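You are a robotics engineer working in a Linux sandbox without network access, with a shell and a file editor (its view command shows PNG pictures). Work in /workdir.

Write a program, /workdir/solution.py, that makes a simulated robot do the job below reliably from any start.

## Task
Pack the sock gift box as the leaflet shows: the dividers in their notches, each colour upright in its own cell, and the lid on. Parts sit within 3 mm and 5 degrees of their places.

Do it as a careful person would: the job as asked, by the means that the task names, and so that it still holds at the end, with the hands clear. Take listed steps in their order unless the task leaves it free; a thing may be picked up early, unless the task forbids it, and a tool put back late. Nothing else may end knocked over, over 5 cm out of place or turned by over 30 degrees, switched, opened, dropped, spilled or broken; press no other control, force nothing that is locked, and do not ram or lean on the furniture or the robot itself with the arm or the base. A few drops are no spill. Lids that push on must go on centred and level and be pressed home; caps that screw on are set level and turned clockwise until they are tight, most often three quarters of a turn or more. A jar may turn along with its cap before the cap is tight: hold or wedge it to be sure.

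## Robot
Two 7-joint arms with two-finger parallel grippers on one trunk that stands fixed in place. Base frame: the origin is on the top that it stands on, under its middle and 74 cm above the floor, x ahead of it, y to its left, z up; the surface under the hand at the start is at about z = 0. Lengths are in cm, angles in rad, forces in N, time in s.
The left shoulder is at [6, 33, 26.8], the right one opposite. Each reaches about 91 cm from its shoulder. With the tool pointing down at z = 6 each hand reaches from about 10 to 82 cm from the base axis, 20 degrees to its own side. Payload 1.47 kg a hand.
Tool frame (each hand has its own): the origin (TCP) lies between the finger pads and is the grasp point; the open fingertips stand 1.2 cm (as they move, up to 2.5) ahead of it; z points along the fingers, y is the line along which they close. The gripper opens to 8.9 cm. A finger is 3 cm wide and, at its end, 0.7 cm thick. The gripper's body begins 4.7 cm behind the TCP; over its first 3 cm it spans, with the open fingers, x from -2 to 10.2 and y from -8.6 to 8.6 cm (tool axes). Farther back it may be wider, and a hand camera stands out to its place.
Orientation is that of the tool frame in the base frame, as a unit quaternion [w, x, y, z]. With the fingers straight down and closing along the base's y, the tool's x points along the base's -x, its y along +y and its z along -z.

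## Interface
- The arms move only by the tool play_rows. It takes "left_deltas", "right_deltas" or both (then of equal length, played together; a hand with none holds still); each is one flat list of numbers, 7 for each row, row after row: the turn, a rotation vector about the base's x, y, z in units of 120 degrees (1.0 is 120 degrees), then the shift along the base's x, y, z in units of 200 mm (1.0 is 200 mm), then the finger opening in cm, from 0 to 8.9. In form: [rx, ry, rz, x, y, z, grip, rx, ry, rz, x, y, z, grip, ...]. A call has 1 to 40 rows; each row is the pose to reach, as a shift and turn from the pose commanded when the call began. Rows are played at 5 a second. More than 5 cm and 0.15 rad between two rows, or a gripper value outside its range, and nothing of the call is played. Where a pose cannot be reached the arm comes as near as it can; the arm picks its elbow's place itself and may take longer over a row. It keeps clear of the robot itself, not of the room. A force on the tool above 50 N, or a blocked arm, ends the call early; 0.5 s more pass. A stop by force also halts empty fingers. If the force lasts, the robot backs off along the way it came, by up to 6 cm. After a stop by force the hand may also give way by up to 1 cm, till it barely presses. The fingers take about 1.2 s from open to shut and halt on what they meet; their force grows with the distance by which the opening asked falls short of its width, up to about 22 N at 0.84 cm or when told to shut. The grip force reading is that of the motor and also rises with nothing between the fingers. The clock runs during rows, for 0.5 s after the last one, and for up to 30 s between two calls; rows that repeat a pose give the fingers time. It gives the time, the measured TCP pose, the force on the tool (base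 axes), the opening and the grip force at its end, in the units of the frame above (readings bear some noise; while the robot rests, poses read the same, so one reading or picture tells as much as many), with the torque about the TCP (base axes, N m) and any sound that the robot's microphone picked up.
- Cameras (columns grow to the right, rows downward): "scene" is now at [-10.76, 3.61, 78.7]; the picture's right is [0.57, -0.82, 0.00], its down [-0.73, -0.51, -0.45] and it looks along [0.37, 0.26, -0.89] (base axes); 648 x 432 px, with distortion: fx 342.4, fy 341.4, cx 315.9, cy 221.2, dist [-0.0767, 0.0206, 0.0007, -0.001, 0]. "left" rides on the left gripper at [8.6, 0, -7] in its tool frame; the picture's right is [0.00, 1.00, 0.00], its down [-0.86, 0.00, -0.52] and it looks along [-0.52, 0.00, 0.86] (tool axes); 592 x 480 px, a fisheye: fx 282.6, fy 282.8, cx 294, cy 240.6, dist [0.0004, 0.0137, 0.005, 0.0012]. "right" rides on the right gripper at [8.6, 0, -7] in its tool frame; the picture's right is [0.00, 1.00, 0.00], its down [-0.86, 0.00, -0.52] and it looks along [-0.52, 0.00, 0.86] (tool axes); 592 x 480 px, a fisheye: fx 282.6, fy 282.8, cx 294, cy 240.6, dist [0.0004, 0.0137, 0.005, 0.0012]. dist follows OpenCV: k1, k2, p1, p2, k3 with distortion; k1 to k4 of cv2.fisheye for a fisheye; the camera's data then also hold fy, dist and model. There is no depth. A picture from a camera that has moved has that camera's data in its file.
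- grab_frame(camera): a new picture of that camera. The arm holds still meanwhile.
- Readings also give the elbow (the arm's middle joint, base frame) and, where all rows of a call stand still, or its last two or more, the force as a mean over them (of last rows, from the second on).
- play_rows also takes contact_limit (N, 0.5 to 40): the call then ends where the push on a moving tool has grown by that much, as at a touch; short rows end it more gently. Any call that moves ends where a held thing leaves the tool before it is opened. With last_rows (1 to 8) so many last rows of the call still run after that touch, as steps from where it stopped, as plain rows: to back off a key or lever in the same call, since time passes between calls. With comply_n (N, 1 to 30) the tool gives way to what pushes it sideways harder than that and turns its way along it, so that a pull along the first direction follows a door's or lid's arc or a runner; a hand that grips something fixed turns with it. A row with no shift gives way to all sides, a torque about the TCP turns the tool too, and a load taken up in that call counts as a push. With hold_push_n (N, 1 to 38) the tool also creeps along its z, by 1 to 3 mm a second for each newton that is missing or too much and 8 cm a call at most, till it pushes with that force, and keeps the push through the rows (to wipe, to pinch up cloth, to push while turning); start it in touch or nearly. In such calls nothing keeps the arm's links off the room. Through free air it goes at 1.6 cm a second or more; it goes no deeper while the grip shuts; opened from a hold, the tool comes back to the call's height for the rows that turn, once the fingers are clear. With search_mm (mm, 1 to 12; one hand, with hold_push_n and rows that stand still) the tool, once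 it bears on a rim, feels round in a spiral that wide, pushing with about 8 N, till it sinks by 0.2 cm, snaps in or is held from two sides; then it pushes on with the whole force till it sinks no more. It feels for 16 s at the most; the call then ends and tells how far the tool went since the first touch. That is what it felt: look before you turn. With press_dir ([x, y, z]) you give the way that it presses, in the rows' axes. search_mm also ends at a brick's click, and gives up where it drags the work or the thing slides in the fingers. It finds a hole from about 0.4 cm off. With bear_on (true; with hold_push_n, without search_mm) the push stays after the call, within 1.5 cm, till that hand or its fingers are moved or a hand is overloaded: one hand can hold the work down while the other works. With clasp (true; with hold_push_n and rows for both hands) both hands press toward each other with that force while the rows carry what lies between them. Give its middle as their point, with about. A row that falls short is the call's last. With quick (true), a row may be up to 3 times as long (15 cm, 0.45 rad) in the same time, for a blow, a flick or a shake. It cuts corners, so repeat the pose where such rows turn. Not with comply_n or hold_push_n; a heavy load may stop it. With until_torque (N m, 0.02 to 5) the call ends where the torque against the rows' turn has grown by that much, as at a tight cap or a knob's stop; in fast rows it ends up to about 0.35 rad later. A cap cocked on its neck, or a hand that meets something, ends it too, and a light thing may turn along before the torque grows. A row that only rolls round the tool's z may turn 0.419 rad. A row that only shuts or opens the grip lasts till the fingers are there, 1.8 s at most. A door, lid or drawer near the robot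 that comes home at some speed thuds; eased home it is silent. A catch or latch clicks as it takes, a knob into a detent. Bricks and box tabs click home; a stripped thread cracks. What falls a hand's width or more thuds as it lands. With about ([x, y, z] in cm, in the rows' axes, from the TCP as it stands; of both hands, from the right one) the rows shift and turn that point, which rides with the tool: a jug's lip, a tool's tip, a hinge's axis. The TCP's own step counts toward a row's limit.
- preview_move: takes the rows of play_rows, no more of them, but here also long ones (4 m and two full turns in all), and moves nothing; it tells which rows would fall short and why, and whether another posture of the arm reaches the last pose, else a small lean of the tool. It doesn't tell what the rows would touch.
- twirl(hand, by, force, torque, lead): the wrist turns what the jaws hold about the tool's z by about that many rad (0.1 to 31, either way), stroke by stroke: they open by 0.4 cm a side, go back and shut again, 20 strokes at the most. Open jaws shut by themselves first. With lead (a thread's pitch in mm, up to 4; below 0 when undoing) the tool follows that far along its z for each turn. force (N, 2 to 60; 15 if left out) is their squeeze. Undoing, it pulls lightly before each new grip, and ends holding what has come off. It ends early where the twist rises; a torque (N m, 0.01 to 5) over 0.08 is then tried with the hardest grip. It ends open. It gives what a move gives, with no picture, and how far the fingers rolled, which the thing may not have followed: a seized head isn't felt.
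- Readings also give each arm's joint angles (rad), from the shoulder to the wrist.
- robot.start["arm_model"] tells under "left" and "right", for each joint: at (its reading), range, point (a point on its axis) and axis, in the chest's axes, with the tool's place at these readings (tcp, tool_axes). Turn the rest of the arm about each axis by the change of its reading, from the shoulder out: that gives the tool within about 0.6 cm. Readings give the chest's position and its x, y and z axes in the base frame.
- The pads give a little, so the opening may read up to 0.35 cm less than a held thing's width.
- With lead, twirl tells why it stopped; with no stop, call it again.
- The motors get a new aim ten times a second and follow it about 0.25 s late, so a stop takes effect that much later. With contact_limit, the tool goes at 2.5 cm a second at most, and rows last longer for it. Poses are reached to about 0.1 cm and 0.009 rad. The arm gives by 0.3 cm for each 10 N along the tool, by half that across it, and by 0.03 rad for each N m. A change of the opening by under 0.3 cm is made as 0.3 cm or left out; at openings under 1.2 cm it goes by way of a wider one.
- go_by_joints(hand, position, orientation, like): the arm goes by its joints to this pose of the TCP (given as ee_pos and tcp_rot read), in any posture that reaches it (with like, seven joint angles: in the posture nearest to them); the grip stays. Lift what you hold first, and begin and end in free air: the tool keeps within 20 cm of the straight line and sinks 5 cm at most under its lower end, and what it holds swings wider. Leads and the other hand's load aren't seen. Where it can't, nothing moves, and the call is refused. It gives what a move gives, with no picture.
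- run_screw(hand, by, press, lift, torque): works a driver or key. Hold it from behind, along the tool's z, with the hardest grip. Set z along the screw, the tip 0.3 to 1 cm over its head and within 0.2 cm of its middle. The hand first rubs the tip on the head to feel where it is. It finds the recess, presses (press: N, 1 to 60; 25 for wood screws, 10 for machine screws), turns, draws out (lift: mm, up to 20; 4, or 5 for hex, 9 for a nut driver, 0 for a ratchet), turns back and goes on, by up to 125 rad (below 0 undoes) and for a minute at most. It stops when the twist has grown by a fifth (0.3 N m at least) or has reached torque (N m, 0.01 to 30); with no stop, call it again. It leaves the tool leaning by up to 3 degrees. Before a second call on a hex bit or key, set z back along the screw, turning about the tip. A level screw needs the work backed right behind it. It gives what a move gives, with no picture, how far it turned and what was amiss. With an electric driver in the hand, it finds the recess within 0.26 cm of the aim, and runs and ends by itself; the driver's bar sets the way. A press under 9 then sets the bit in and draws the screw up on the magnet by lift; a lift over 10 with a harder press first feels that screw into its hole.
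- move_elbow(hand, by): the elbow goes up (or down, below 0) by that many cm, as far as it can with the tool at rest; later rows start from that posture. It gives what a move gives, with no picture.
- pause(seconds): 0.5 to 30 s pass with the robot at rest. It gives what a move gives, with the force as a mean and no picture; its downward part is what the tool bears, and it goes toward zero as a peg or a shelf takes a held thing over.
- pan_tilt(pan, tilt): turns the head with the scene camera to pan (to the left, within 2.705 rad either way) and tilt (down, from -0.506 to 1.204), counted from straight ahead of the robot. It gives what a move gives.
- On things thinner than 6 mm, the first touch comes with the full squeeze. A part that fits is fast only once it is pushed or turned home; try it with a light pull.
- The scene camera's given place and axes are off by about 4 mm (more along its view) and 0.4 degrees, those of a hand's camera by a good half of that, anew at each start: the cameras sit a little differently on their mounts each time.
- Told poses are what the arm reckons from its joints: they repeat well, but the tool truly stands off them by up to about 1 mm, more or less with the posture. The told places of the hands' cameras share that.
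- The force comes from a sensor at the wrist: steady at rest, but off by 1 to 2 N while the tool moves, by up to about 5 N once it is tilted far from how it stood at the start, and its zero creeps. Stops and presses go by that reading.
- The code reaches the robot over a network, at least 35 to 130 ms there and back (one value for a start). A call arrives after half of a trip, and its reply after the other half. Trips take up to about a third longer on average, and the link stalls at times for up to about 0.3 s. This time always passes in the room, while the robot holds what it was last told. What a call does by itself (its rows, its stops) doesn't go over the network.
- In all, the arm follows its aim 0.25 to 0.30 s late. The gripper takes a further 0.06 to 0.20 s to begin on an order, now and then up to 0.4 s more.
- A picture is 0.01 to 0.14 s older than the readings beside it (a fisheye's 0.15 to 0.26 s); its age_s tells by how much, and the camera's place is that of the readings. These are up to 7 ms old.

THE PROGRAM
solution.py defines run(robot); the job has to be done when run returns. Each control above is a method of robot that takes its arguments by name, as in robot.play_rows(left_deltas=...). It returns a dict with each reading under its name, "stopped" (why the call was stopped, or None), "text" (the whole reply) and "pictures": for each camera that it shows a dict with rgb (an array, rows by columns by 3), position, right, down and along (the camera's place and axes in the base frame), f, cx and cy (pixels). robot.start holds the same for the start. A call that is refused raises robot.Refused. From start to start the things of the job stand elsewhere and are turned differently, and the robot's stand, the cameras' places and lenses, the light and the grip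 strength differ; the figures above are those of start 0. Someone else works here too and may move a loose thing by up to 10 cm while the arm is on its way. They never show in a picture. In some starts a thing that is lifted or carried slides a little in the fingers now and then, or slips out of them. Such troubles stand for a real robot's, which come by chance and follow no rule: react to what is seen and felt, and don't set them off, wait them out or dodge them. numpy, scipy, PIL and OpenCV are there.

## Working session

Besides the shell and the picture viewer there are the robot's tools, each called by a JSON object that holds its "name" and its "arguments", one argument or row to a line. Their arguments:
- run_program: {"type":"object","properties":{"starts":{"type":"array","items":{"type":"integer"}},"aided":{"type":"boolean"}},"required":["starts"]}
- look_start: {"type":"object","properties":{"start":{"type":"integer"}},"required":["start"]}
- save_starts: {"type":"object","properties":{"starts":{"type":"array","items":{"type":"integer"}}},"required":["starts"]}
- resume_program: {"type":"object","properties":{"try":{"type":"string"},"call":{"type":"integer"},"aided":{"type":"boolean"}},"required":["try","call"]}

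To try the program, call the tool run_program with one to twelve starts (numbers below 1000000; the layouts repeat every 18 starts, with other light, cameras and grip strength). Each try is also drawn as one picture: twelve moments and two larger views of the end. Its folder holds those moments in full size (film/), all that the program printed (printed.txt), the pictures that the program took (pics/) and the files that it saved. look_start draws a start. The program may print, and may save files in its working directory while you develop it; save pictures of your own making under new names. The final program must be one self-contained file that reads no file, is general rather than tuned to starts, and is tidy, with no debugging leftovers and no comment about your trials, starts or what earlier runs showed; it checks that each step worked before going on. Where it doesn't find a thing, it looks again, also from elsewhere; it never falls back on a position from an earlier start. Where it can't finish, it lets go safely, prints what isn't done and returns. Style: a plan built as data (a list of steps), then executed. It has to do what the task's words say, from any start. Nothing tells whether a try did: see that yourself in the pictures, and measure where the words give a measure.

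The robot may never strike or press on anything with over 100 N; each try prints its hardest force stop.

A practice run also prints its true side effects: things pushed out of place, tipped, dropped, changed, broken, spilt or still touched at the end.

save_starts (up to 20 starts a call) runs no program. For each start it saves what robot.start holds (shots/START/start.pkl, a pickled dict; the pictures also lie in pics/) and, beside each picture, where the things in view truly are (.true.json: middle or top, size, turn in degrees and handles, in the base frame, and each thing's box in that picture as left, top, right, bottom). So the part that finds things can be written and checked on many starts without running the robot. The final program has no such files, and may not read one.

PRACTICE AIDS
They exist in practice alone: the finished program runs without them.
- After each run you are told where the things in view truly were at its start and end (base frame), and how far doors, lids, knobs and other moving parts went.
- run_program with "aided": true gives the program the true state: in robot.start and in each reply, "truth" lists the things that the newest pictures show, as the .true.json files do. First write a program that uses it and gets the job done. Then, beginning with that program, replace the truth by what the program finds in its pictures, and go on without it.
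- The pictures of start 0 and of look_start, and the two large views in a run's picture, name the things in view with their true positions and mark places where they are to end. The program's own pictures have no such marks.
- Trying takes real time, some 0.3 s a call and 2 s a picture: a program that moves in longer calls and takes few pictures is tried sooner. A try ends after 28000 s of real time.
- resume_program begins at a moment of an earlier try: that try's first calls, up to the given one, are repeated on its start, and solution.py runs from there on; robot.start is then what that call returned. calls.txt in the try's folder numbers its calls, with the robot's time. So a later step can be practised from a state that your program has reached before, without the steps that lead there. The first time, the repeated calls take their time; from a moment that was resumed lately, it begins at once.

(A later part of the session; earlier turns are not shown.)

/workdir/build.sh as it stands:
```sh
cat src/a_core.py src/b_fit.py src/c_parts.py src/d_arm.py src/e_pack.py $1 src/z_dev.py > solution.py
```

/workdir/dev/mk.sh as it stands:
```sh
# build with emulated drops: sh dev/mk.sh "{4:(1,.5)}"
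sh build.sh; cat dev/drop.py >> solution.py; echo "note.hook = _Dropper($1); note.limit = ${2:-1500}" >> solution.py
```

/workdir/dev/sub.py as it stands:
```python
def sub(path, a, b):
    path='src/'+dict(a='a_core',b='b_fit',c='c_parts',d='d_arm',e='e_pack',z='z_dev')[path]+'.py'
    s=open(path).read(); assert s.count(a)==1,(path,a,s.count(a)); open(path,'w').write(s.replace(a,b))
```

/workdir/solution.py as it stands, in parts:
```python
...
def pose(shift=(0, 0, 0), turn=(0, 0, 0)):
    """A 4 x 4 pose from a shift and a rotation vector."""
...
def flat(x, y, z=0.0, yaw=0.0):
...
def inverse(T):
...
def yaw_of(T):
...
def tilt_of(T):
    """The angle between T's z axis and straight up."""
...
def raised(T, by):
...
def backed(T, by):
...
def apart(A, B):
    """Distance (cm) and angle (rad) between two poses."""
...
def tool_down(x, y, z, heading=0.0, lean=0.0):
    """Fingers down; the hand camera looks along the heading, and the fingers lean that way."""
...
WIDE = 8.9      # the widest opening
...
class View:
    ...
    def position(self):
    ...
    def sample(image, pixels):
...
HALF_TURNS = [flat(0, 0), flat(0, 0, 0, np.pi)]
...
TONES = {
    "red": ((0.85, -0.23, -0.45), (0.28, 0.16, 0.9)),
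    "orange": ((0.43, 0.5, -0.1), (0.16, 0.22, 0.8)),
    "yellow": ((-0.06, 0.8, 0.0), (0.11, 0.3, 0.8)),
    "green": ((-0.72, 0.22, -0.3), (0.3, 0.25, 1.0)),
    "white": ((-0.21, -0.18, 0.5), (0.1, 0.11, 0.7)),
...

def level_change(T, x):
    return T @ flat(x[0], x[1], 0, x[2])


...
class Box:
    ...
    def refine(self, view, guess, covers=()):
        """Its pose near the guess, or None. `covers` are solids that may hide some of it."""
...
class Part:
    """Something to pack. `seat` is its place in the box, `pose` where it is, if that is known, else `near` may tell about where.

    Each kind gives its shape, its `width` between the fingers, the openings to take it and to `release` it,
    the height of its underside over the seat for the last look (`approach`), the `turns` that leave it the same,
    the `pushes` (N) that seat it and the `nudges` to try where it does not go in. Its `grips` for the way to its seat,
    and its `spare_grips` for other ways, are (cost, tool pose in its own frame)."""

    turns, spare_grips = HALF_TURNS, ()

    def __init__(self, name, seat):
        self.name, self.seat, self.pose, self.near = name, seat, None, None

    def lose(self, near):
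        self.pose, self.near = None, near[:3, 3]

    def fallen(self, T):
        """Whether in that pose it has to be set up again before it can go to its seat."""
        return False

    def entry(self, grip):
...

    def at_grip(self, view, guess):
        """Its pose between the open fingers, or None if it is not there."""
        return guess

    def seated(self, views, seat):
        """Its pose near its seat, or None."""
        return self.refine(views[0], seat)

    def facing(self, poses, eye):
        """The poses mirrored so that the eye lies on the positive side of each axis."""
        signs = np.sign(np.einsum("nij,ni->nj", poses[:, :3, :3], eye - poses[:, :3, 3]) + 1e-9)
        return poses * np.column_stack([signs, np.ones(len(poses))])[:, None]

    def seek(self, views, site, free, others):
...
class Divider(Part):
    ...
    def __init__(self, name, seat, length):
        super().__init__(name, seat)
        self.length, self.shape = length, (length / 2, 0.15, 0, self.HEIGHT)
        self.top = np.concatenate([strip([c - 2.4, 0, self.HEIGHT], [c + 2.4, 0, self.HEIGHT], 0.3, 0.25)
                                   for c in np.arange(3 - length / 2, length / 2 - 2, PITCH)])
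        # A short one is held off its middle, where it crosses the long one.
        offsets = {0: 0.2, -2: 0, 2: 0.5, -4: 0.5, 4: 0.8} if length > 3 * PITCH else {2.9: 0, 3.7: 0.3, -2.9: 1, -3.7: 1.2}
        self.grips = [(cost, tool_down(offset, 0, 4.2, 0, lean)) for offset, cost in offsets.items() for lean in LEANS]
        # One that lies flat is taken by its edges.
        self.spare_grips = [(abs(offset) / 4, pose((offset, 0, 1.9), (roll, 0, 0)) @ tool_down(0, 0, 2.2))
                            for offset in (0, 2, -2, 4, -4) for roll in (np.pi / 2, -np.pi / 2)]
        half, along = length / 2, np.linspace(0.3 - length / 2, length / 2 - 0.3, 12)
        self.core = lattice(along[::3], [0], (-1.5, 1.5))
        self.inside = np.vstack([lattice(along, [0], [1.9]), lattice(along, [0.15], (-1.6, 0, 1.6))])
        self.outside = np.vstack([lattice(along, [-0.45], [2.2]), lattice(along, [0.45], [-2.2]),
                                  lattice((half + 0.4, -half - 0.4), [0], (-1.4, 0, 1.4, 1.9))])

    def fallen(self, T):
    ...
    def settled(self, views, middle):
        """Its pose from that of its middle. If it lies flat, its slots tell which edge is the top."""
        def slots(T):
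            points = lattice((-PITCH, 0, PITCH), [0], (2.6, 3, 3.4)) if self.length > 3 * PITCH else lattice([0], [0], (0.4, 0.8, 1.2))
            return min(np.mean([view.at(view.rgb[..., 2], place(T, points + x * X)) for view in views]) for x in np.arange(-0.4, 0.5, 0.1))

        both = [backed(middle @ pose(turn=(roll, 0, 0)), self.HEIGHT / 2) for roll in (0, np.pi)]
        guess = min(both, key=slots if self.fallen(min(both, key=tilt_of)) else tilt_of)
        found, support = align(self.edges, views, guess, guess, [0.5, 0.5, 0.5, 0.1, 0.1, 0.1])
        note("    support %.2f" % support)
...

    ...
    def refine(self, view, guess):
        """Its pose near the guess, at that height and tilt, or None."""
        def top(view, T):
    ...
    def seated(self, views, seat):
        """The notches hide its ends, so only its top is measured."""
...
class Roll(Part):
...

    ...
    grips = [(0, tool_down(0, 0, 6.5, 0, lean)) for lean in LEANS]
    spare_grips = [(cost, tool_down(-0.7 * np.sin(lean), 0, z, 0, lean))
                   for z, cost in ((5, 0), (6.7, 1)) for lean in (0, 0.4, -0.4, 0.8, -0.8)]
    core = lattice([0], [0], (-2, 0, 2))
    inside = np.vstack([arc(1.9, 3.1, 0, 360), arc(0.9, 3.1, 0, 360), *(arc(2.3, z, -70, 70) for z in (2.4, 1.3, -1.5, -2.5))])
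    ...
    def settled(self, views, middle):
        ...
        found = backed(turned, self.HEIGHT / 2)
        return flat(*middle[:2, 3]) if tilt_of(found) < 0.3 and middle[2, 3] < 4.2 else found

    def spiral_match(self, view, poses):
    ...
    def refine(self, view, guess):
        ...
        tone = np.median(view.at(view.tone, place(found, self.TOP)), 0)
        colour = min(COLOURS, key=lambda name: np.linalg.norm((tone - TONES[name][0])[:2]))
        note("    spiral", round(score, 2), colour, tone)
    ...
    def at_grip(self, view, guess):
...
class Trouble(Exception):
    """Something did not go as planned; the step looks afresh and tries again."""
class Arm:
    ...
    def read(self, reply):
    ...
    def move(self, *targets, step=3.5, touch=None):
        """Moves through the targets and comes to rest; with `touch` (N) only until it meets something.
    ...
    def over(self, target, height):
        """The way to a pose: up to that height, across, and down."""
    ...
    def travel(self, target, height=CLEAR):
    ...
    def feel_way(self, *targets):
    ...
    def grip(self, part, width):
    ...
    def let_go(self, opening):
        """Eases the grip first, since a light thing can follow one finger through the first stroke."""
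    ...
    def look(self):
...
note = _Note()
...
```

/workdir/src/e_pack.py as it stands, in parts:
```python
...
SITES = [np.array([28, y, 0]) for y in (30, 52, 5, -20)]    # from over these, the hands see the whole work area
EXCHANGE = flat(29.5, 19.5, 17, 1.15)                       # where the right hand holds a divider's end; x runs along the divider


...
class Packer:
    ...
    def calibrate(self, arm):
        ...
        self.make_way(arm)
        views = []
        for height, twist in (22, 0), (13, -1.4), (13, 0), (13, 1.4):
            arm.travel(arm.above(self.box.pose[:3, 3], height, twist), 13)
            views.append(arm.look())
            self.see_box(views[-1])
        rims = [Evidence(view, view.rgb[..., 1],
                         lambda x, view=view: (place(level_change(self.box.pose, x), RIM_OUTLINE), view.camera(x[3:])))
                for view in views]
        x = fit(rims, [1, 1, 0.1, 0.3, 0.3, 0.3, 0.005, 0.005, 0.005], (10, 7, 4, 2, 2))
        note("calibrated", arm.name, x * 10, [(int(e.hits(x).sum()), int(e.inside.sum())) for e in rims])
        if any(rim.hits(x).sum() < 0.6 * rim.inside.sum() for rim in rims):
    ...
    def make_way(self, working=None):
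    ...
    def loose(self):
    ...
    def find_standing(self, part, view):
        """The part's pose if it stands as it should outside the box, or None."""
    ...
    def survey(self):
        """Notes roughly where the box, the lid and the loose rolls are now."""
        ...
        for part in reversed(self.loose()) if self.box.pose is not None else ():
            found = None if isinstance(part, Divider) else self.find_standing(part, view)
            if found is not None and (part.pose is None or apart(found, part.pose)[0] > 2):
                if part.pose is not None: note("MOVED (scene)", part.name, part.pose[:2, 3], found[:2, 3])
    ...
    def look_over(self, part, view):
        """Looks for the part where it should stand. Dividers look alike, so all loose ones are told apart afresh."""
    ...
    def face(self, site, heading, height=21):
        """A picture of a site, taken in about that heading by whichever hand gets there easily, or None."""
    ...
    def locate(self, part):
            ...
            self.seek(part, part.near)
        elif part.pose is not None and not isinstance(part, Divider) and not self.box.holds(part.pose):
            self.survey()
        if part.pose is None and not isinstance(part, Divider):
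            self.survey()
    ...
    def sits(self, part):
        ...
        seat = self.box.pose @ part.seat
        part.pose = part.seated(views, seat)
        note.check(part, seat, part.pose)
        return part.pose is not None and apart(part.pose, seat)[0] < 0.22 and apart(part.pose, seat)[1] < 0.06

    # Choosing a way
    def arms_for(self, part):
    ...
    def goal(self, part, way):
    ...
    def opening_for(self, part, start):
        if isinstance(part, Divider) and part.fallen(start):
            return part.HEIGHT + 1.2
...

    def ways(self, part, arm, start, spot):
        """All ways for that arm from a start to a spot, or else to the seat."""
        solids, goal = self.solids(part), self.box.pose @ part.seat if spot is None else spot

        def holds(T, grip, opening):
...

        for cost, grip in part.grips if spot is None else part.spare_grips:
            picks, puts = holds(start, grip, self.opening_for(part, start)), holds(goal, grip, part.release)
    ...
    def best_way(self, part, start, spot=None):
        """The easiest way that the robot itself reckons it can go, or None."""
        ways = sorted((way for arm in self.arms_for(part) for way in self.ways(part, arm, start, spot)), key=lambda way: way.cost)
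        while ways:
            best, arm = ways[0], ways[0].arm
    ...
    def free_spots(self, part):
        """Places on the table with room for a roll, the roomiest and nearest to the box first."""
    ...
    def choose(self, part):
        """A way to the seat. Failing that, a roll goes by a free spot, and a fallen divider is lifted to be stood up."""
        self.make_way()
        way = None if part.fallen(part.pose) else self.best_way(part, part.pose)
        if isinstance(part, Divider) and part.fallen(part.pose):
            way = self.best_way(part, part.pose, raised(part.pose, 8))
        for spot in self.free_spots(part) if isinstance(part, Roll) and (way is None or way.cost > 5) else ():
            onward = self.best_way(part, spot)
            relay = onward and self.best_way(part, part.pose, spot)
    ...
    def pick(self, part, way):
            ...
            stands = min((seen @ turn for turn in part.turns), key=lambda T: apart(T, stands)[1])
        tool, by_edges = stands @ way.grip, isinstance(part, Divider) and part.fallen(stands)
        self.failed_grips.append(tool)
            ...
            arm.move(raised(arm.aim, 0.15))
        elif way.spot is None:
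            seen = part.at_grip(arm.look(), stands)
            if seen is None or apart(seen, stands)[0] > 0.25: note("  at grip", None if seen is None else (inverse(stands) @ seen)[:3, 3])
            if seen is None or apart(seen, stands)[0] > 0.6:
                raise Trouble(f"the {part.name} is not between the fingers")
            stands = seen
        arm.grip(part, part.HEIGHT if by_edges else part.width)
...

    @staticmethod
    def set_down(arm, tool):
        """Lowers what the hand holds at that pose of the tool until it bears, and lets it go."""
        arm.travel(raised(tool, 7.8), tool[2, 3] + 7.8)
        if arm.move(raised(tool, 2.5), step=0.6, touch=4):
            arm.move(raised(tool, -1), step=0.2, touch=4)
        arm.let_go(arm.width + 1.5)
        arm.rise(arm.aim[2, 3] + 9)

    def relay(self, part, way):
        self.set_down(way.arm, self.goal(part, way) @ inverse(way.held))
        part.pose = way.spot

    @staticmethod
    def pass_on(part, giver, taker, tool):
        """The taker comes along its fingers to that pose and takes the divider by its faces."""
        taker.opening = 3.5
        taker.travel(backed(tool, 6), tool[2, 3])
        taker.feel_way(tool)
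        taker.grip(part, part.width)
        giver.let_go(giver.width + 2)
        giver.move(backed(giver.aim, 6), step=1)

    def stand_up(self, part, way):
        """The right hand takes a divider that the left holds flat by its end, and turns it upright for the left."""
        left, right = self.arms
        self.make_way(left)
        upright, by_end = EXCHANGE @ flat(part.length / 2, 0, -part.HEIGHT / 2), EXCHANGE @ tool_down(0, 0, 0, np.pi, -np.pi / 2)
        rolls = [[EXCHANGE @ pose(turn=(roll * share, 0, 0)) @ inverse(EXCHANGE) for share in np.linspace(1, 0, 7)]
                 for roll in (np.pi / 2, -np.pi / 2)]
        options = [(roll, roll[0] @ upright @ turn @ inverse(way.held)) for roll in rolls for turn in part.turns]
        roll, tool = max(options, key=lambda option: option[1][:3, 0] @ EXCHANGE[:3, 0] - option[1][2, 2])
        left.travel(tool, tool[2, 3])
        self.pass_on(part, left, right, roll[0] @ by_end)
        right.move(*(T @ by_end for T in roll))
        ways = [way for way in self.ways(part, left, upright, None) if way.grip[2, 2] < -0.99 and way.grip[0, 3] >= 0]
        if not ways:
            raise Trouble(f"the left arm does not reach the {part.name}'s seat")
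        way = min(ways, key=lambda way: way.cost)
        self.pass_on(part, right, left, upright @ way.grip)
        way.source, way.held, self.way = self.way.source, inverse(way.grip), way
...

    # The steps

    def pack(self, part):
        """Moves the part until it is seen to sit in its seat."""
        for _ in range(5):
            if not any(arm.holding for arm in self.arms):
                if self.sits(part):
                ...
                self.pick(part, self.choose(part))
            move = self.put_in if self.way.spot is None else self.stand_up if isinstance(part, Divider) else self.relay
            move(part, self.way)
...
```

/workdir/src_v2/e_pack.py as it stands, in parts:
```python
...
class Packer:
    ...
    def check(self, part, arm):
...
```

View /workdir/out/z.png

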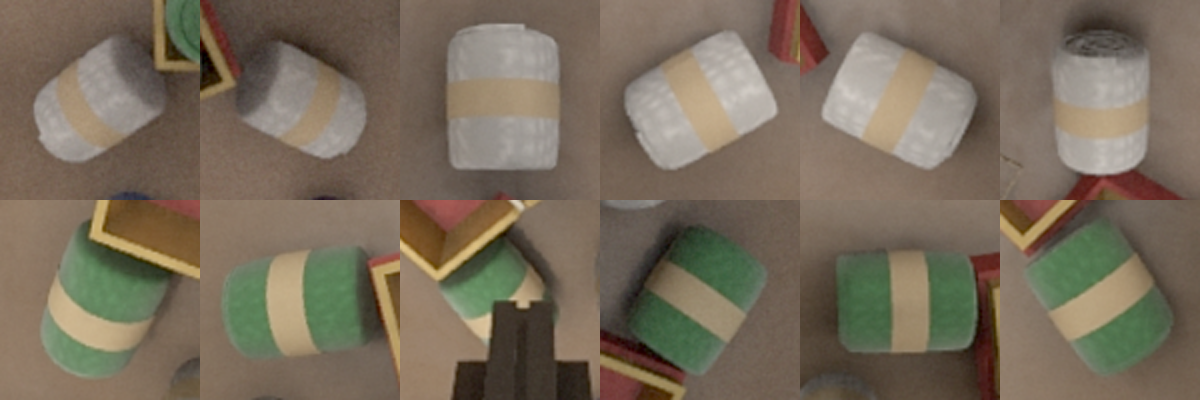

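```bash
cd /workdir && cp -r src src_v3 && cat > /tmp/p.py <<'E'
exec(open('dev/sub.py').read())
# ---- parts
sub('c','''    the `pushes` (N) that seat it and the `nudges` to try where it does not go in. Its `grips` for the way to its seat,
    and its `spare_grips` for other ways, are (cost, tool pose in its own frame)."""

    turns, spare_grips = HALF_TURNS, ()
''','''    the `pushes` (N) that seat it and the `nudges` to try where it does not go in. Its `grips` for the way to its seat,
    and each hand's `lying_grips`, are (cost, tool pose in its own frame); `end_grip` is for taking it over when it lies."""

    turns, lying_grips = HALF_TURNS, {}
''')
sub('c','''    def fallen(self, T):
        """Whether in that pose it has to be set up again before it can go to its seat."""
        return False
''','''    def fallen(self, T):
        """Whether in that pose it has to be set up again before it can go to its seat."""
        return lies(T)
''')
sub('c','''def level_change(T, x):''','''def lies(T):
    return tilt_of(T) > 0.9


def level_change(T, x):''')
sub('c','''    def seated(self, views, seat):
        """Its pose near its seat, or None."""
        return self.refine(views[0], seat)
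''','''    def seated(self, views, seat):
        """Its pose near its seat, or None."""
        return self.refine(views[0], seat)

    def confirmed(self, views, guess):
        """Its pose near the guess if two views agree on it, which shows that the height is right; else None."""
        found = [T for T in (self.refine(view, guess) for view in views) if T is not None]
        return next((A for A, B in itertools.combinations(found, 2) if apart(A, B)[0] < 0.5), None)
''')
sub('c','''        self.spare_grips = [(abs(offset) / 4, pose((offset, 0, 1.9), (roll, 0, 0)) @ tool_down(0, 0, 2.2))
                            for offset in (0, 2, -2, 4, -4) for roll in (np.pi / 2, -np.pi / 2)]
''','''        self.lying_grips = {"left": [(abs(offset) / 4, pose((offset, 0, 1.9), (roll, 0, 0)) @ tool_down(0, 0, 2.2))
                                     for offset in (0, 2, -2, 4, -4) for roll in (np.pi / 2, -np.pi / 2)]}
        self.end_grip = tool_down(-length / 2, 0, self.HEIGHT / 2, np.pi, -np.pi / 2)
''')
sub('c','''    def fallen(self, T):
        return tilt_of(T) > 0.8

''','')
sub('c','slots if self.fallen(min(both, key=tilt_of))','slots if lies(min(both, key=tilt_of))')
sub('c','''    spare_grips = [(cost, tool_down(-0.7 * np.sin(lean), 0, z, 0, lean))
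                   for z, cost in ((5, 0), (6.7, 1)) for lean in (0, 0.4, -0.4, 0.8, -0.8)]
''','''    relay_grips = [(cost, tool_down(-0.7 * np.sin(lean), 0, z, 0, lean))
                   for z, cost in ((5, 0), (6.7, 1)) for lean in (0, 0.35, -0.35, 0.7, -0.7)]
    lying_grips = {"left": [(0, tool_down(-0.7, 0, 2, 0, np.pi / 2))], "right": [(0, tool_down(0.7, 0, 2, 0, -np.pi / 2))]}
    end_grip = tool_down(0, 0, 6.5)
''')
sub('c','''        return flat(*middle[:2, 3]) if tilt_of(found) < 0.3 and middle[2, 3] < 4.2 else found
''','''        if middle[2, 3] < 2.8 and tilt_of(found) > 1.2:
            return flat(*middle[:2, 3], self.RADIUS, yaw_of(found)) @ backed(pose(turn=(0, np.pi / 2, 0)), self.HEIGHT / 2)
        return found
''')
sub('c','''np.linalg.norm((tone - TONES[name][0])[:2]))''','''np.linalg.norm((tone - TONES[name][0]) * [1, 1, 0.3]))''')
sub('c','''    def at_grip(self, view, guess):
        self.sample = view, self.refine(view, guess)
        return self.sample[1]
''','''    def at_grip(self, view, guess):
        """Of a lying one, the camera sees one end; the spiral tells whether that is its top."""
        if lies(guess):
            away, facing = sorted((guess, guess @ pose((0, 0, self.HEIGHT), (0, np.pi, 0))),
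                                  key=lambda T: T[:3, 2] @ (view.position() - T[:3, 3]))
            return away if self.refine(view, facing) is None else facing
        self.sample = view, self.refine(view, guess)
        return self.sample[1]
''')
# ---- packing
sub('e','''EXCHANGE = flat(29.5, 19.5, 17, 1.15)                       # where the right hand holds a divider's end; x runs along the divider
''','''# How the hands stand to pass a part: the right one level, the left one over its fingertips with the camera turned away.
EXCHANGE = {"right": tool_down(29.5, 19.5, 17, -2, -np.pi / 2), "left": tool_down(29.5, 19.5, 17, -2)}
''')
sub('e','''            found = None if isinstance(part, Divider) else self.find_standing(part, view)
''','''            unsuited = isinstance(part, Divider) or part.pose is not None and (part.fallen(part.pose) or self.box.holds(part.pose))
            found = None if unsuited else self.find_standing(part, view)
''')
sub('e','''        views = []
        for heading in 0, -2.1, 2.1:
            view = self.face(site, heading)
            if view is not None:
                views.append(view)
                self.look_over(part, view)
            if part.pose is not None:
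                break
        if part.pose is None and len(views) > 1:
''','''        views = [view for view in (self.face(site, heading) for heading in (0, -2.1, 2.1)) if view is not None]
        guesses = []
        for view in views:
            self.look_over(part, view)
            guesses, part.pose = guesses + [part.pose], None
        guesses += [self.box.pose @ other.seat for other in self.loose() if other.shape == part.shape]
        part.pose = next((T for T in (part.confirmed(views, guess) for guess in guesses if guess is not None) if T is not None), None)
        if part.pose is None and len(views) > 1:
''')
sub('e','''        elif part.pose is not None and not isinstance(part, Divider) and not self.box.holds(part.pose):
            self.survey()
''','''        elif part.pose is not None and not isinstance(part, Divider):
            self.survey()
''')
sub('e','''        part.pose = part.seated(views, seat)
        note.check(part, seat, part.pose)
        return part.pose is not None and apart(part.pose, seat)[0] < 0.22 and apart(part.pose, seat)[1] < 0.06
''','''        found = part.seated(views, seat)
        note.check(part, seat, found)
        return found is not None and apart(found, seat)[0] < 0.22 and apart(found, seat)[1] < 0.06
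''')
sub('e','''        if isinstance(part, Divider) and part.fallen(start):''','''        if isinstance(part, Divider) and lies(start):''')
sub('e','''    def ways(self, part, arm, start, spot):
        """All ways for that arm from a start to a spot, or else to the seat."""
''','''    @staticmethod
    def grips_for(part, arm, start, spot):
        return part.lying_grips.get(arm.name, ()) if lies(start) else part.grips if spot is None else part.relay_grips

    def ways(self, part, arm, grips, start, spot):
        """All ways for that arm from a start to a spot, or else to the seat."""
''')
sub('e','for cost, grip in part.grips if spot is None else part.spare_grips:','for cost, grip in grips:')
sub('e','''        ways = sorted((way for arm in self.arms_for(part) for way in self.ways(part, arm, start, spot)), key=lambda way: way.cost)
''','''        ways = [way for arm in self.arms_for(part) for way in self.ways(part, arm, self.grips_for(part, arm, start, spot), start, spot)]
        ways.sort(key=lambda way: way.cost)
''')
sub('e','''        """A way to the seat. Failing that, a roll goes by a free spot, and a fallen divider is lifted to be stood up."""
        self.make_way()
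        way = None if part.fallen(part.pose) else self.best_way(part, part.pose)
        if isinstance(part, Divider) and part.fallen(part.pose):
            way = self.best_way(part, part.pose, raised(part.pose, 8))
        for spot in self.free_spots(part) if isinstance(part, Roll) and (way is None or way.cost > 5) else ():
''','''        """A way to the seat. Failing that, a roll goes by a free spot. What lies is only lifted, to be stood up."""
        self.make_way()
        if lies(part.pose):
            way = self.best_way(part, part.pose, raised(part.pose, 8))
        else:
            way = None if part.fallen(part.pose) else self.best_way(part, part.pose)
        by_spot = isinstance(part, Roll) and not lies(part.pose) and (way is None or way.cost > 5)
        for spot in self.free_spots(part) if by_spot else ():
''')
sub('e','isinstance(part, Divider) and part.fallen(stands)','isinstance(part, Divider) and lies(stands)')
sub('e','''        elif way.spot is None:
            seen = part.at_grip(arm.look(), stands)
            if seen is None or apart(seen, stands)[0] > 0.25: note("  at grip", None if seen is None else (inverse(stands) @ seen)[:3, 3])
            if seen is None or apart(seen, stands)[0] > 0.6:
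                raise Trouble(f"the {part.name} is not between the fingers")
''','''        elif way.spot is None or lies(stands):
            seen = part.at_grip(arm.look(), stands)
            if seen is None or apart(seen, stands)[0] > 0.25: note("  at grip", None if seen is None else (inverse(stands) @ seen)[:3, 3])
            if seen is None or apart(seen, stands)[0] > 0.6:
                part.pose = seen if lies(stands) else None
                raise Trouble(f"the {part.name} is not between the fingers as expected")
''')
s=open('src/e_pack.py').read()
a=s.index('    @staticmethod\n    def pass_on'); b=s.index('    # The steps')
s=s[:a]+'''    @staticmethod
    def pass_on(part, giver, taker, tool):
        """The taker comes along its fingers to that pose and takes the part over."""
        taker.opening = min(part.width + 3.2, WIDE)
        taker.travel(backed(tool, 6), tool[2, 3])
        taker.feel_way(tool)
        taker.grip(part, part.width)
        giver.let_go(giver.width + 2)
        giver.move(backed(giver.aim, 6), step=1)

    def pass_to_right(self, part, held):
        """The right hand takes the end of a part that the left holds lying, and rolls back until its camera is on top."""
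        rolled = lambda angle: EXCHANGE["right"] @ pose(turn=(0, 0, angle))
        options = [(angle, rolled(angle) @ inverse(held @ turn @ part.end_grip)) for angle in np.linspace(-2, 2, 41) for turn in part.turns]
        angle, tool = min(options, key=lambda option: apart(option[1], EXCHANGE["left"])[1] + abs(option[0]) / 10)
        self.left.travel(tool, tool[2, 3])
        self.pass_on(part, self.left, self.right, rolled(angle))
        self.right.move(*(rolled(angle * share) for share in np.linspace(1, 0, 7)))

    def stand_up(self, part, way):
        """Passes a part that was taken lying from hand to hand, until one of them can carry it on upright."""
        giver = way.arm
        taker = self.right if giver is self.left and isinstance(part, Roll) else self.left
        self.make_way(giver)
        if giver is self.left:
            self.pass_to_right(part, way.held)
        else:
            self.right.travel(EXCHANGE["right"])
        start = self.right.aim @ (inverse(part.end_grip) if giver is self.left else way.held)
        spots = self.free_spots(part) if isinstance(part, Roll) else [None]
        grips = [(cost, grip) for cost, grip in part.grips if grip[2, 2] < -0.99]
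        ways = [way for spot in spots for way in self.ways(part, taker, grips, start, spot)
                if apart(start @ way.grip, EXCHANGE[taker.name])[1] < 0.14 and way.grip[0, 3] >= 0]
        if not ways:
            raise Trouble(f"no arm can carry the {part.name} on")
        onward = min(ways, key=lambda way: way.cost)
        if taker is self.left:
            self.pass_on(part, self.right, self.left, start @ onward.grip)
        onward.source = way.source if onward.spot is None else self.goal(part, onward) @ onward.grip
        onward.held, self.way = inverse(onward.grip), onward
        self.make_way(taker)

'''+s[b:]
open('src/e_pack.py','w').write(s)
sub('e','self.stand_up if isinstance(part, Divider) else self.relay','self.stand_up if lies(self.way.spot) else self.relay')
sub('e','for _ in range(5):\n            if not any','for _ in range(8):\n            if not any')
E
python /tmp/p.py; sh dev/mk.sh "[(range(0,4),1,.75)]" 700; python -c "import ast;ast.parse(open('solution.py').read())"
cat >> solution.py <<'E'
_pack = Packer.pack
def _only_dividers(s, part):
    if isinstance(part, Divider): return _pack(s, part)
Packer.pack = _only_dividers; Packer.recheck = lambda s: None
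E
```

```text
(no output)
```

{"name": "run_program", "arguments": {
  "starts": [24,25,26,27,28,29,30,31],
  "aided": true
}}

```text
start 24: the program ran to its end; ended at 637 s after 299 calls; force stops 0; side effects: none; picture: runs/021_start24/film.png
truly, at the start (base frame, cm): sock box middle [24.2, 20.1, 2.2], turned -80.0 degrees; long divider middle [22.9, 46.3, 3.1], turned -126.0 degrees; short divider middle [14.7, 52.3, 3.1], turned -126.0 degrees; short divider middle [17.4, 50.3, 3.1], turned -126.0 degrees; short divider middle [20.2, 48.3, 3.1], turned -126.0 degrees; red sock roll middle [35.9, -16.5, 3.1], turned -72.0 degrees; orange sock roll middle [27.2, -14.8, 3.1], turned -59.0 degrees; yellow sock roll middle [47.8, -1.6, 3.1], turned 7.0 degrees; green sock roll middle [10.2, 2.8, 3.1], turned 73.0 degrees; white sock roll middle [29.5, 2.6, 3.1], turned 95.0 degrees; blue sock roll middle [43.7, 7.8, 3.1], turned 165.0 degrees; pink sock roll middle [11.9, -8.0, 3.1], turned 155.0 degrees; purple sock roll middle [30.0, -5.6, 3.1], turned -105.0 degrees; sock box lid middle [42.3, 25.3, 3.2], turned -90.0 degrees; leaflet middle [61.9, 18.4, 13.3], turned -91.0 degrees; slotted block middle [18.8, 49.3, 1.2], turned -126.0 degrees
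truly, at the end (base frame, cm): sock box middle [24.1, 19.6, 2.2], turned -81.0 degrees; long divider middle [24.2, 19.6, 2.3], turned 99.0 degrees; short divider middle [24.2, 19.6, 2.3], turned -171.0 degrees; short divider middle [25.1, 13.8, 2.3], turned -170.0 degrees; short divider middle [33.3, 24.0, 0.2], turned 85.0 degrees; red sock roll middle [35.9, -16.5, 3.1], turned -72.0 degrees; orange sock roll middle [27.2, -14.8, 3.1], turned -59.0 degrees; yellow sock roll middle [47.8, -1.6, 3.1], turned 7.0 degrees; green sock roll middle [10.2, 2.8, 3.1], turned 73.0 degrees; white sock roll middle [29.5, 2.6, 3.1], turned 95.0 degrees; blue sock roll middle [43.7, 7.8, 3.1], turned 165.0 degrees; pink sock roll middle [11.9, -8.0, 3.1], turned 155.0 degrees; purple sock roll middle [30.0, -5.6, 3.1], turned -105.0 degrees; sock box lid middle [42.3, 25.3, 3.2], turned -90.0 degrees; slotted block middle [19.0, 49.0, 1.2], turned -127.0 degrees; taped stock carton middle [58.0, -31.0, 6.5], turned -88.0 degrees
FAILED
cpu 37

start 25: the program ran to its end; ended at 387 s after 188 calls; force stops 0; side effects: none; picture: runs/021_start25/film.png
truly, at the start (base frame, cm): sock box middle [25.0, 21.0, 2.2], turned -97.0 degrees; long divider middle [22.0, 49.5, 3.1], turned -53.0 degrees; short divider middle [14.0, 43.3, 3.1], turned -53.0 degrees; short divider middle [16.6, 45.3, 3.1], turned -53.0 degrees; short divider middle [19.3, 47.4, 3.1], turned -53.0 degrees; red sock roll middle [33.0, -14.2, 3.1], turned -95.0 degrees; orange sock roll middle [21.9, -14.0, 3.1], turned -79.0 degrees; yellow sock roll middle [45.8, -7.0, 3.1], turned 2.0 degrees; green sock roll middle [21.1, 2.8, 3.1], turned 58.0 degrees; white sock roll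 middle [29.5, 2.0, 3.1], turned 93.0 degrees; blue sock roll middle [42.7, 1.7, 3.1], turned 121.0 degrees; pink sock roll middle [14.0, -6.6, 3.1], turned -143.0 degrees; purple sock roll middle [30.0, -6.5, 3.1], turned -121.0 degrees; sock box lid middle [41.9, 20.9, 3.2], turned -93.0 degrees; leaflet middle [61.3, 20.3, 13.3], turned -90.0 degrees; slotted block middle [18.0, 46.4, 1.2], turned -53.0 degrees
truly, at the end (base frame, cm): sock box middle [24.0, 20.7, 2.2], turned -96.0 degrees; long divider middle [24.0, 20.7, 2.3], turned -96.0 degrees; short divider middle [23.4, 14.9, 2.3], turned 174.0 degrees; short divider middle [24.0, 20.7, 2.3], turned 174.0 degrees; short divider middle [24.7, 26.4, 2.3], turned 174.0 degrees; red sock roll middle [33.0, -14.2, 3.1], turned -95.0 degrees; orange sock roll middle [21.9, -14.0, 3.1], turned -79.0 degrees; yellow sock roll middle [45.8, -7.0, 3.1], turned 2.0 degrees; green sock roll middle [21.1, 2.8, 3.1], turned 58.0 degrees; white sock roll middle [29.5, 2.0, 3.1], turned 93.0 degrees; blue sock roll middle [42.7, 1.7, 3.1], turned 121.0 degrees; pink sock roll middle [14.0, -6.6, 3.1], turned -143.0 degrees; purple sock roll middle [30.0, -6.5, 3.1], turned -121.0 degrees; sock box lid middle [41.9, 20.9, 3.2], turned -93.0 degrees; slotted block middle [18.0, 46.4, 1.2], turned -52.0 degrees; taped stock carton middle [58.0, -31.0, 6.5], turned -88.0 degrees
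cpu 14

start 26: the program ran to its end; ended at 421 s after 209 calls; force stops 0; side effects: none; picture: runs/021_start26/film.png
truly, at the start (base frame, cm): sock box middle [25.2, 23.9, 2.2], turned -90.0 degrees; long divider middle [24.5, 52.2, 3.1], turned -111.0 degrees; short divider middle [15.0, 55.8, 3.1], turned -111.0 degrees; short divider middle [18.2, 54.6, 3.1], turned -111.0 degrees; short divider middle [21.4, 53.4, 3.1], turned -111.0 degrees; red sock roll middle [36.5, -10.5, 3.1], turned -94.0 degrees; orange sock roll middle [17.3, -13.4, 3.1], turned -69.0 degrees; yellow sock roll middle [43.8, -1.4, 3.1], turned -4.0 degrees; green sock roll middle [11.9, 10.5, 3.1], turned 69.0 degrees; white sock roll middle [24.5, 6.5, 3.1], turned 94.0 degrees; blue sock roll middle [44.4, 12.5, 3.1], turned 119.0 degrees; pink sock roll middle [32.2, 6.7, 3.1], turned -173.0 degrees; purple sock roll middle [26.7, -4.9, 3.1], turned -97.0 degrees; sock box lid middle [40.9, 31.9, 3.2], turned -87.0 degrees; leaflet middle [60.6, 18.8, 13.3], turned -89.0 degrees; taped stock carton middle [58.0, -26.0, 6.5], turned -88.0 degrees
truly, at the end (base frame, cm): sock box middle [24.2, 24.2, 2.2], turned -90.0 degrees; long divider middle [24.2, 24.2, 2.3], turned 90.0 degrees; short divider middle [24.2, 29.9, 2.3], turned -180.0 degrees; short divider middle [24.2, 24.2, 2.3], turned -180.0 degrees; short divider middle [24.2, 18.4, 2.3], turned -180.0 degrees; red sock roll middle [36.5, -10.5, 3.1], turned -94.0 degrees; orange sock roll middle [17.3, -13.4, 3.1], turned -69.0 degrees; yellow sock roll middle [43.8, -1.4, 3.1], turned -4.0 degrees; green sock roll middle [11.9, 10.5, 3.1], turned 69.0 degrees; white sock roll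 middle [24.5, 6.5, 3.1], turned 94.0 degrees; blue sock roll middle [44.4, 12.5, 3.1], turned 119.0 degrees; pink sock roll middle [32.2, 6.7, 3.1], turned -173.0 degrees; purple sock roll middle [26.7, -4.9, 3.1], turned -97.0 degrees; sock box lid middle [40.9, 31.9, 3.2], turned -87.0 degrees; slotted block middle [20.0, 53.9, 1.2], turned -111.0 degrees; taped stock carton middle [58.0, -26.0, 6.5], turned -88.0 degrees
cpu 16

start 27: the program ran to its end; ended at 349 s after 210 calls; force stops 0; side effects: none; picture: runs/021_start27/film.png
truly, at the start (base frame, cm): sock box middle [24.8, 21.5, 2.2], turned -91.0 degrees; long divider middle [33.2, 49.3, 3.1], turned -117.0 degrees; short divider middle [24.0, 53.9, 3.1], turned -117.0 degrees; short divider middle [27.1, 52.3, 3.1], turned -117.0 degrees; short divider middle [30.1, 50.8, 3.1], turned -117.0 degrees; red sock roll middle [30.3, -16.5, 3.1], turned -116.0 degrees; orange sock roll middle [19.0, -14.9, 3.1], turned -44.0 degrees; yellow sock roll middle [38.8, -6.8, 3.1], turned 6.0 degrees; green sock roll middle [21.8, 3.0, 3.1], turned 63.0 degrees; white sock roll middle [30.0, 1.5, 3.1], turned 98.0 degrees; blue sock roll middle [41.7, 1.5, 3.1], turned 149.0 degrees; pink sock roll middle [18.4, -6.0, 3.1], turned -131.0 degrees; purple sock roll middle [27.7, -7.8, 3.1], turned -108.0 degrees; sock box lid middle [41.8, 19.9, 3.2], turned -83.0 degrees; leaflet middle [62.6, 18.1, 13.3], turned -90.0 degrees; taped stock carton middle [58.0, -31.0, 6.5], turned -88.0 degrees
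truly, at the end (base frame, cm): sock box middle [24.5, 21.2, 2.2], turned -92.0 degrees; long divider middle [24.5, 21.2, 2.3], turned -92.0 degrees; short divider middle [23.8, 53.9, 3.1], turned -116.0 degrees; short divider middle [25.6, 53.2, 2.9], turned -116.0 degrees; short divider middle [24.3, 15.4, 2.3], turned 178.0 degrees; red sock roll middle [30.3, -16.5, 3.1], turned -116.0 degrees; orange sock roll middle [19.0, -14.9, 3.1], turned -44.0 degrees; yellow sock roll middle [38.8, -6.8, 3.1], turned 6.0 degrees; green sock roll middle [21.8, 3.0, 3.1], turned 63.0 degrees; white sock roll middle [30.0, 1.5, 3.1], turned 98.0 degrees; blue sock roll middle [41.7, 1.5, 3.1], turned 149.0 degrees; pink sock roll middle [18.4, -6.0, 3.1], turned -131.0 degrees; purple sock roll middle [27.7, -7.8, 3.1], turned -108.0 degrees; sock box lid middle [41.8, 19.9, 3.2], turned -83.0 degrees; slotted block middle [28.5, 51.6, 1.2], turned -116.0 degrees; taped stock carton middle [58.0, -31.0, 6.5], turned -88.0 degrees
FAILED
cpu 23

start 28: the program ran to its end; ended at 360 s after 208 calls; force stops 0; side effects: none; picture: runs/021_start28/film.png
truly, at the start (base frame, cm): sock box middle [26.2, 20.3, 2.2], turned -98.0 degrees; long divider middle [37.6, 52.2, 3.1], turned -66.0 degrees; short divider middle [28.3, 48.0, 3.1], turned -66.0 degrees; short divider middle [31.4, 49.4, 3.1], turned -66.0 degrees; short divider middle [34.5, 50.8, 3.1], turned -66.0 degrees; red sock roll middle [33.5, -16.0, 3.1], turned -91.0 degrees; orange sock roll middle [12.4, -12.4, 3.1], turned -42.0 degrees; yellow sock roll middle [43.1, -8.2, 3.1], turned -1.0 degrees; green sock roll middle [10.4, 3.4, 3.1], turned 72.0 degrees; white sock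 roll middle [26.7, 1.9, 3.1], turned 95.0 degrees; blue sock roll middle [42.6, 2.6, 3.1], turned 173.0 degrees; pink sock roll middle [22.3, -5.3, 3.1], turned 167.0 degrees; purple sock roll middle [30.3, -6.9, 3.1], turned -138.0 degrees; sock box lid middle [42.6, 20.8, 3.2], turned -90.0 degrees; leaflet middle [61.3, 21.7, 13.3], turned -88.0 degrees; slotted block middle [32.9, 50.1, 1.2], turned -66.0 degrees
truly, at the end (base frame, cm): sock box middle [24.5, 20.1, 2.2], turned -98.0 degrees; long divider middle [24.5, 20.1, 2.3], turned 82.0 degrees; short divider middle [28.2, 48.0, 3.1], turned -66.0 degrees; short divider middle [29.9, 48.9, 2.9], turned -66.0 degrees; short divider middle [23.7, 14.3, 2.3], turned -8.0 degrees; red sock roll middle [33.5, -16.0, 3.1], turned -91.0 degrees; orange sock roll middle [12.4, -12.4, 3.1], turned -42.0 degrees; yellow sock roll middle [43.1, -8.2, 3.1], turned -1.0 degrees; green sock roll middle [10.4, 3.4, 3.1], turned 72.0 degrees; white sock roll middle [26.7, 1.9, 3.1], turned 95.0 degrees; blue sock roll middle [42.6, 2.6, 3.1], turned 173.0 degrees; pink sock roll middle [22.3, -5.3, 3.1], turned 167.0 degrees; purple sock roll middle [30.3, -6.9, 3.1], turned -138.0 degrees; sock box lid middle [42.6, 20.8, 3.2], turned -90.0 degrees; taped stock carton middle [58.0, -31.0, 6.5], turned -88.0 degrees; slotted block middle [33.0, 50.2, 1.2], turned -66.0 degrees
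FAILED
cpu 24

start 29: the program ran to its end; ended at 552 s after 242 calls; force stops 0; side effects: none; picture: runs/021_start29/film.png
truly, at the start (base frame, cm): sock box middle [22.2, 21.9, 2.2], turned -80.0 degrees; long divider middle [25.8, 50.7, 3.1], turned -105.0 degrees; short divider middle [16.0, 53.4, 3.1], turned -105.0 degrees; short divider middle [19.2, 52.5, 3.1], turned -105.0 degrees; short divider middle [22.5, 51.6, 3.1], turned -105.0 degrees; red sock roll middle [33.5, -15.6, 3.1], turned -114.0 degrees; orange sock roll middle [9.8, -2.6, 3.1], turned -10.0 degrees; yellow sock roll middle [46.2, 4.7, 3.1], turned -15.0 degrees; green sock roll middle [21.8, 3.0, 3.1], turned 28.0 degrees; white sock roll middle [30.4, 4.1, 3.1], turned 94.0 degrees; blue sock roll middle [45.7, 12.9, 3.1], turned 131.0 degrees; pink sock roll middle [19.0, -5.1, 3.1], turned 177.0 degrees; purple sock roll middle [35.6, -3.6, 3.1], turned -138.0 degrees; sock box lid middle [40.1, 30.6, 3.2], turned -92.0 degrees; taped stock carton middle [58.0, -31.0, 6.5], turned -88.0 degrees; slotted block middle [20.9, 52.1, 1.2], turned -105.0 degrees
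truly, at the end (base frame, cm): sock box middle [22.9, 21.0, 2.2], turned -80.0 degrees; long divider middle [22.9, 21.0, 2.3], turned 100.0 degrees; short divider middle [31.7, 23.9, 1.2], turned 89.0 degrees; short divider middle [23.0, 20.9, 2.3], turned -170.0 degrees; short divider middle [23.9, 15.2, 2.3], turned -170.0 degrees; red sock roll middle [33.5, -15.6, 3.1], turned -114.0 degrees; orange sock roll middle [9.8, -2.6, 3.1], turned -10.0 degrees; yellow sock roll middle [46.2, 4.7, 3.1], turned -15.0 degrees; green sock roll middle [21.8, 3.0, 3.1], turned 28.0 degrees; white sock roll middle [30.4, 4.1, 3.1], turned 94.0 degrees; blue sock roll middle [45.7, 12.9, 3.1], turned 131.0 degrees; pink sock roll middle [19.0, -5.1, 3.1], turned 177.0 degrees; purple sock roll middle [35.6, -3.6, 3.1], turned -138.0 degrees; sock box lid middle [40.1, 30.6, 3.2], turned -92.0 degrees; slotted block middle [21.1, 52.0, 1.2], turned -105.0 degrees; taped stock carton middle [58.0, -31.0, 6.5], turned -88.0 degrees
FAILED
cpu 22

start 30: the program ran to its end; ended at 388 s after 188 calls; force stops 0; side effects: none; picture: runs/021_start30/film.png
truly, at the start (base frame, cm): sock box middle [24.5, 32.5, 2.2], turned -88.0 degrees; long divider middle [32.1, 60.3, 3.1], turned -77.0 degrees; short divider middle [22.1, 58.1, 3.1], turned -77.0 degrees; short divider middle [25.5, 58.8, 3.1], turned -77.0 degrees; short divider middle [28.8, 59.6, 3.1], turned -77.0 degrees; red sock roll middle [36.1, -6.6, 3.1], turned -122.0 degrees; orange sock roll middle [27.8, -6.3, 3.1], turned -74.0 degrees; yellow sock roll middle [46.1, 11.5, 3.1], turned 5.0 degrees; green sock roll middle [9.5, 20.8, 3.1], turned 82.0 degrees; white sock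 roll middle [24.7, 11.5, 3.1], turned 97.0 degrees; blue sock roll middle [37.7, 16.2, 3.1], turned 168.0 degrees; pink sock roll middle [16.0, 5.4, 3.1], turned -173.0 degrees; purple sock roll middle [37.6, 6.7, 3.1], turned -83.0 degrees; sock box lid middle [42.3, 34.0, 3.2], turned -90.0 degrees; leaflet middle [61.6, 32.3, 13.3], turned -92.0 degrees; taped stock carton middle [58.0, -21.0, 6.5], turned -88.0 degrees
truly, at the end (base frame, cm): sock box middle [23.3, 32.2, 2.2], turned -87.0 degrees; long divider middle [23.4, 32.2, 2.3], turned -87.0 degrees; short divider middle [23.7, 26.4, 2.3], turned -177.0 degrees; short divider middle [23.0, 38.0, 2.3], turned -177.0 degrees; short divider middle [23.4, 32.1, 2.3], turned -177.0 degrees; red sock roll middle [36.1, -6.6, 3.1], turned -122.0 degrees; orange sock roll middle [27.8, -6.3, 3.1], turned -74.0 degrees; yellow sock roll middle [46.1, 11.5, 3.1], turned 5.0 degrees; green sock roll middle [9.5, 20.8, 3.1], turned 82.0 degrees; white sock roll middle [24.7, 11.5, 3.1], turned 97.0 degrees; blue sock roll middle [37.7, 16.2, 3.1], turned 168.0 degrees; pink sock roll middle [16.0, 5.4, 3.1], turned -173.0 degrees; purple sock roll middle [37.6, 6.7, 3.1], turned -83.0 degrees; sock box lid middle [42.3, 34.0, 3.2], turned -90.0 degrees; slotted block middle [27.1, 59.2, 1.2], turned -77.0 degrees; taped stock carton middle [58.0, -21.0, 6.5], turned -88.0 degrees
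cpu 13

start 31: the program ran to its end; ended at 370 s after 188 calls; force stops 0; side effects: none; picture: runs/021_start31/film.png
truly, at the start (base frame, cm): sock box middle [25.5, 28.3, 2.2], turned -84.0 degrees; long divider middle [33.7, 56.6, 3.1], turned -84.0 degrees; short divider middle [23.5, 55.6, 3.1], turned -84.0 degrees; short divider middle [26.9, 55.9, 3.1], turned -84.0 degrees; short divider middle [30.3, 56.3, 3.1], turned -84.0 degrees; red sock roll middle [33.8, -10.5, 3.1], turned -83.0 degrees; orange sock roll middle [22.6, -9.6, 3.1], turned -13.0 degrees; yellow sock roll middle [41.2, -3.0, 3.1], turned 0.0 degrees; green sock roll middle [15.7, 5.6, 3.1], turned 81.0 degrees; white sock roll middle [26.4, 7.3, 3.1], turned 80.0 degrees; blue sock roll middle [40.1, 9.5, 3.1], turned 150.0 degrees; pink sock roll middle [18.7, -1.6, 3.1], turned 169.0 degrees; purple sock roll middle [32.9, -2.8, 3.1], turned -105.0 degrees; sock box lid middle [43.7, 28.2, 3.2], turned -90.0 degrees; leaflet middle [61.7, 25.1, 13.3], turned -91.0 degrees; slotted block middle [28.6, 56.1, 1.2], turned -84.0 degrees
truly, at the end (base frame, cm): sock box middle [24.5, 27.9, 2.2], turned -84.0 degrees; long divider middle [24.5, 27.9, 2.3], turned -84.0 degrees; short divider middle [23.8, 33.7, 2.3], turned -174.0 degrees; short divider middle [25.1, 22.2, 2.3], turned -174.0 degrees; short divider middle [24.4, 28.0, 2.3], turned -174.0 degrees; red sock roll middle [33.8, -10.5, 3.1], turned -83.0 degrees; orange sock roll middle [22.6, -9.6, 3.1], turned -13.0 degrees; yellow sock roll middle [41.2, -3.0, 3.1], turned 0.0 degrees; green sock roll middle [15.7, 5.6, 3.1], turned 81.0 degrees; white sock roll middle [26.4,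 7.3, 3.1], turned 80.0 degrees; blue sock roll middle [40.1, 9.5, 3.1], turned 150.0 degrees; pink sock roll middle [18.7, -1.6, 3.1], turned 169.0 degrees; purple sock roll middle [32.9, -2.8, 3.1], turned -105.0 degrees; sock box lid middle [43.7, 28.2, 3.2], turned -90.0 degrees; slotted block middle [28.3, 56.1, 1.2], turned -84.0 degrees; taped stock carton middle [58.0, -26.0, 6.5], turned -88.0 degrees
cpu 13
```

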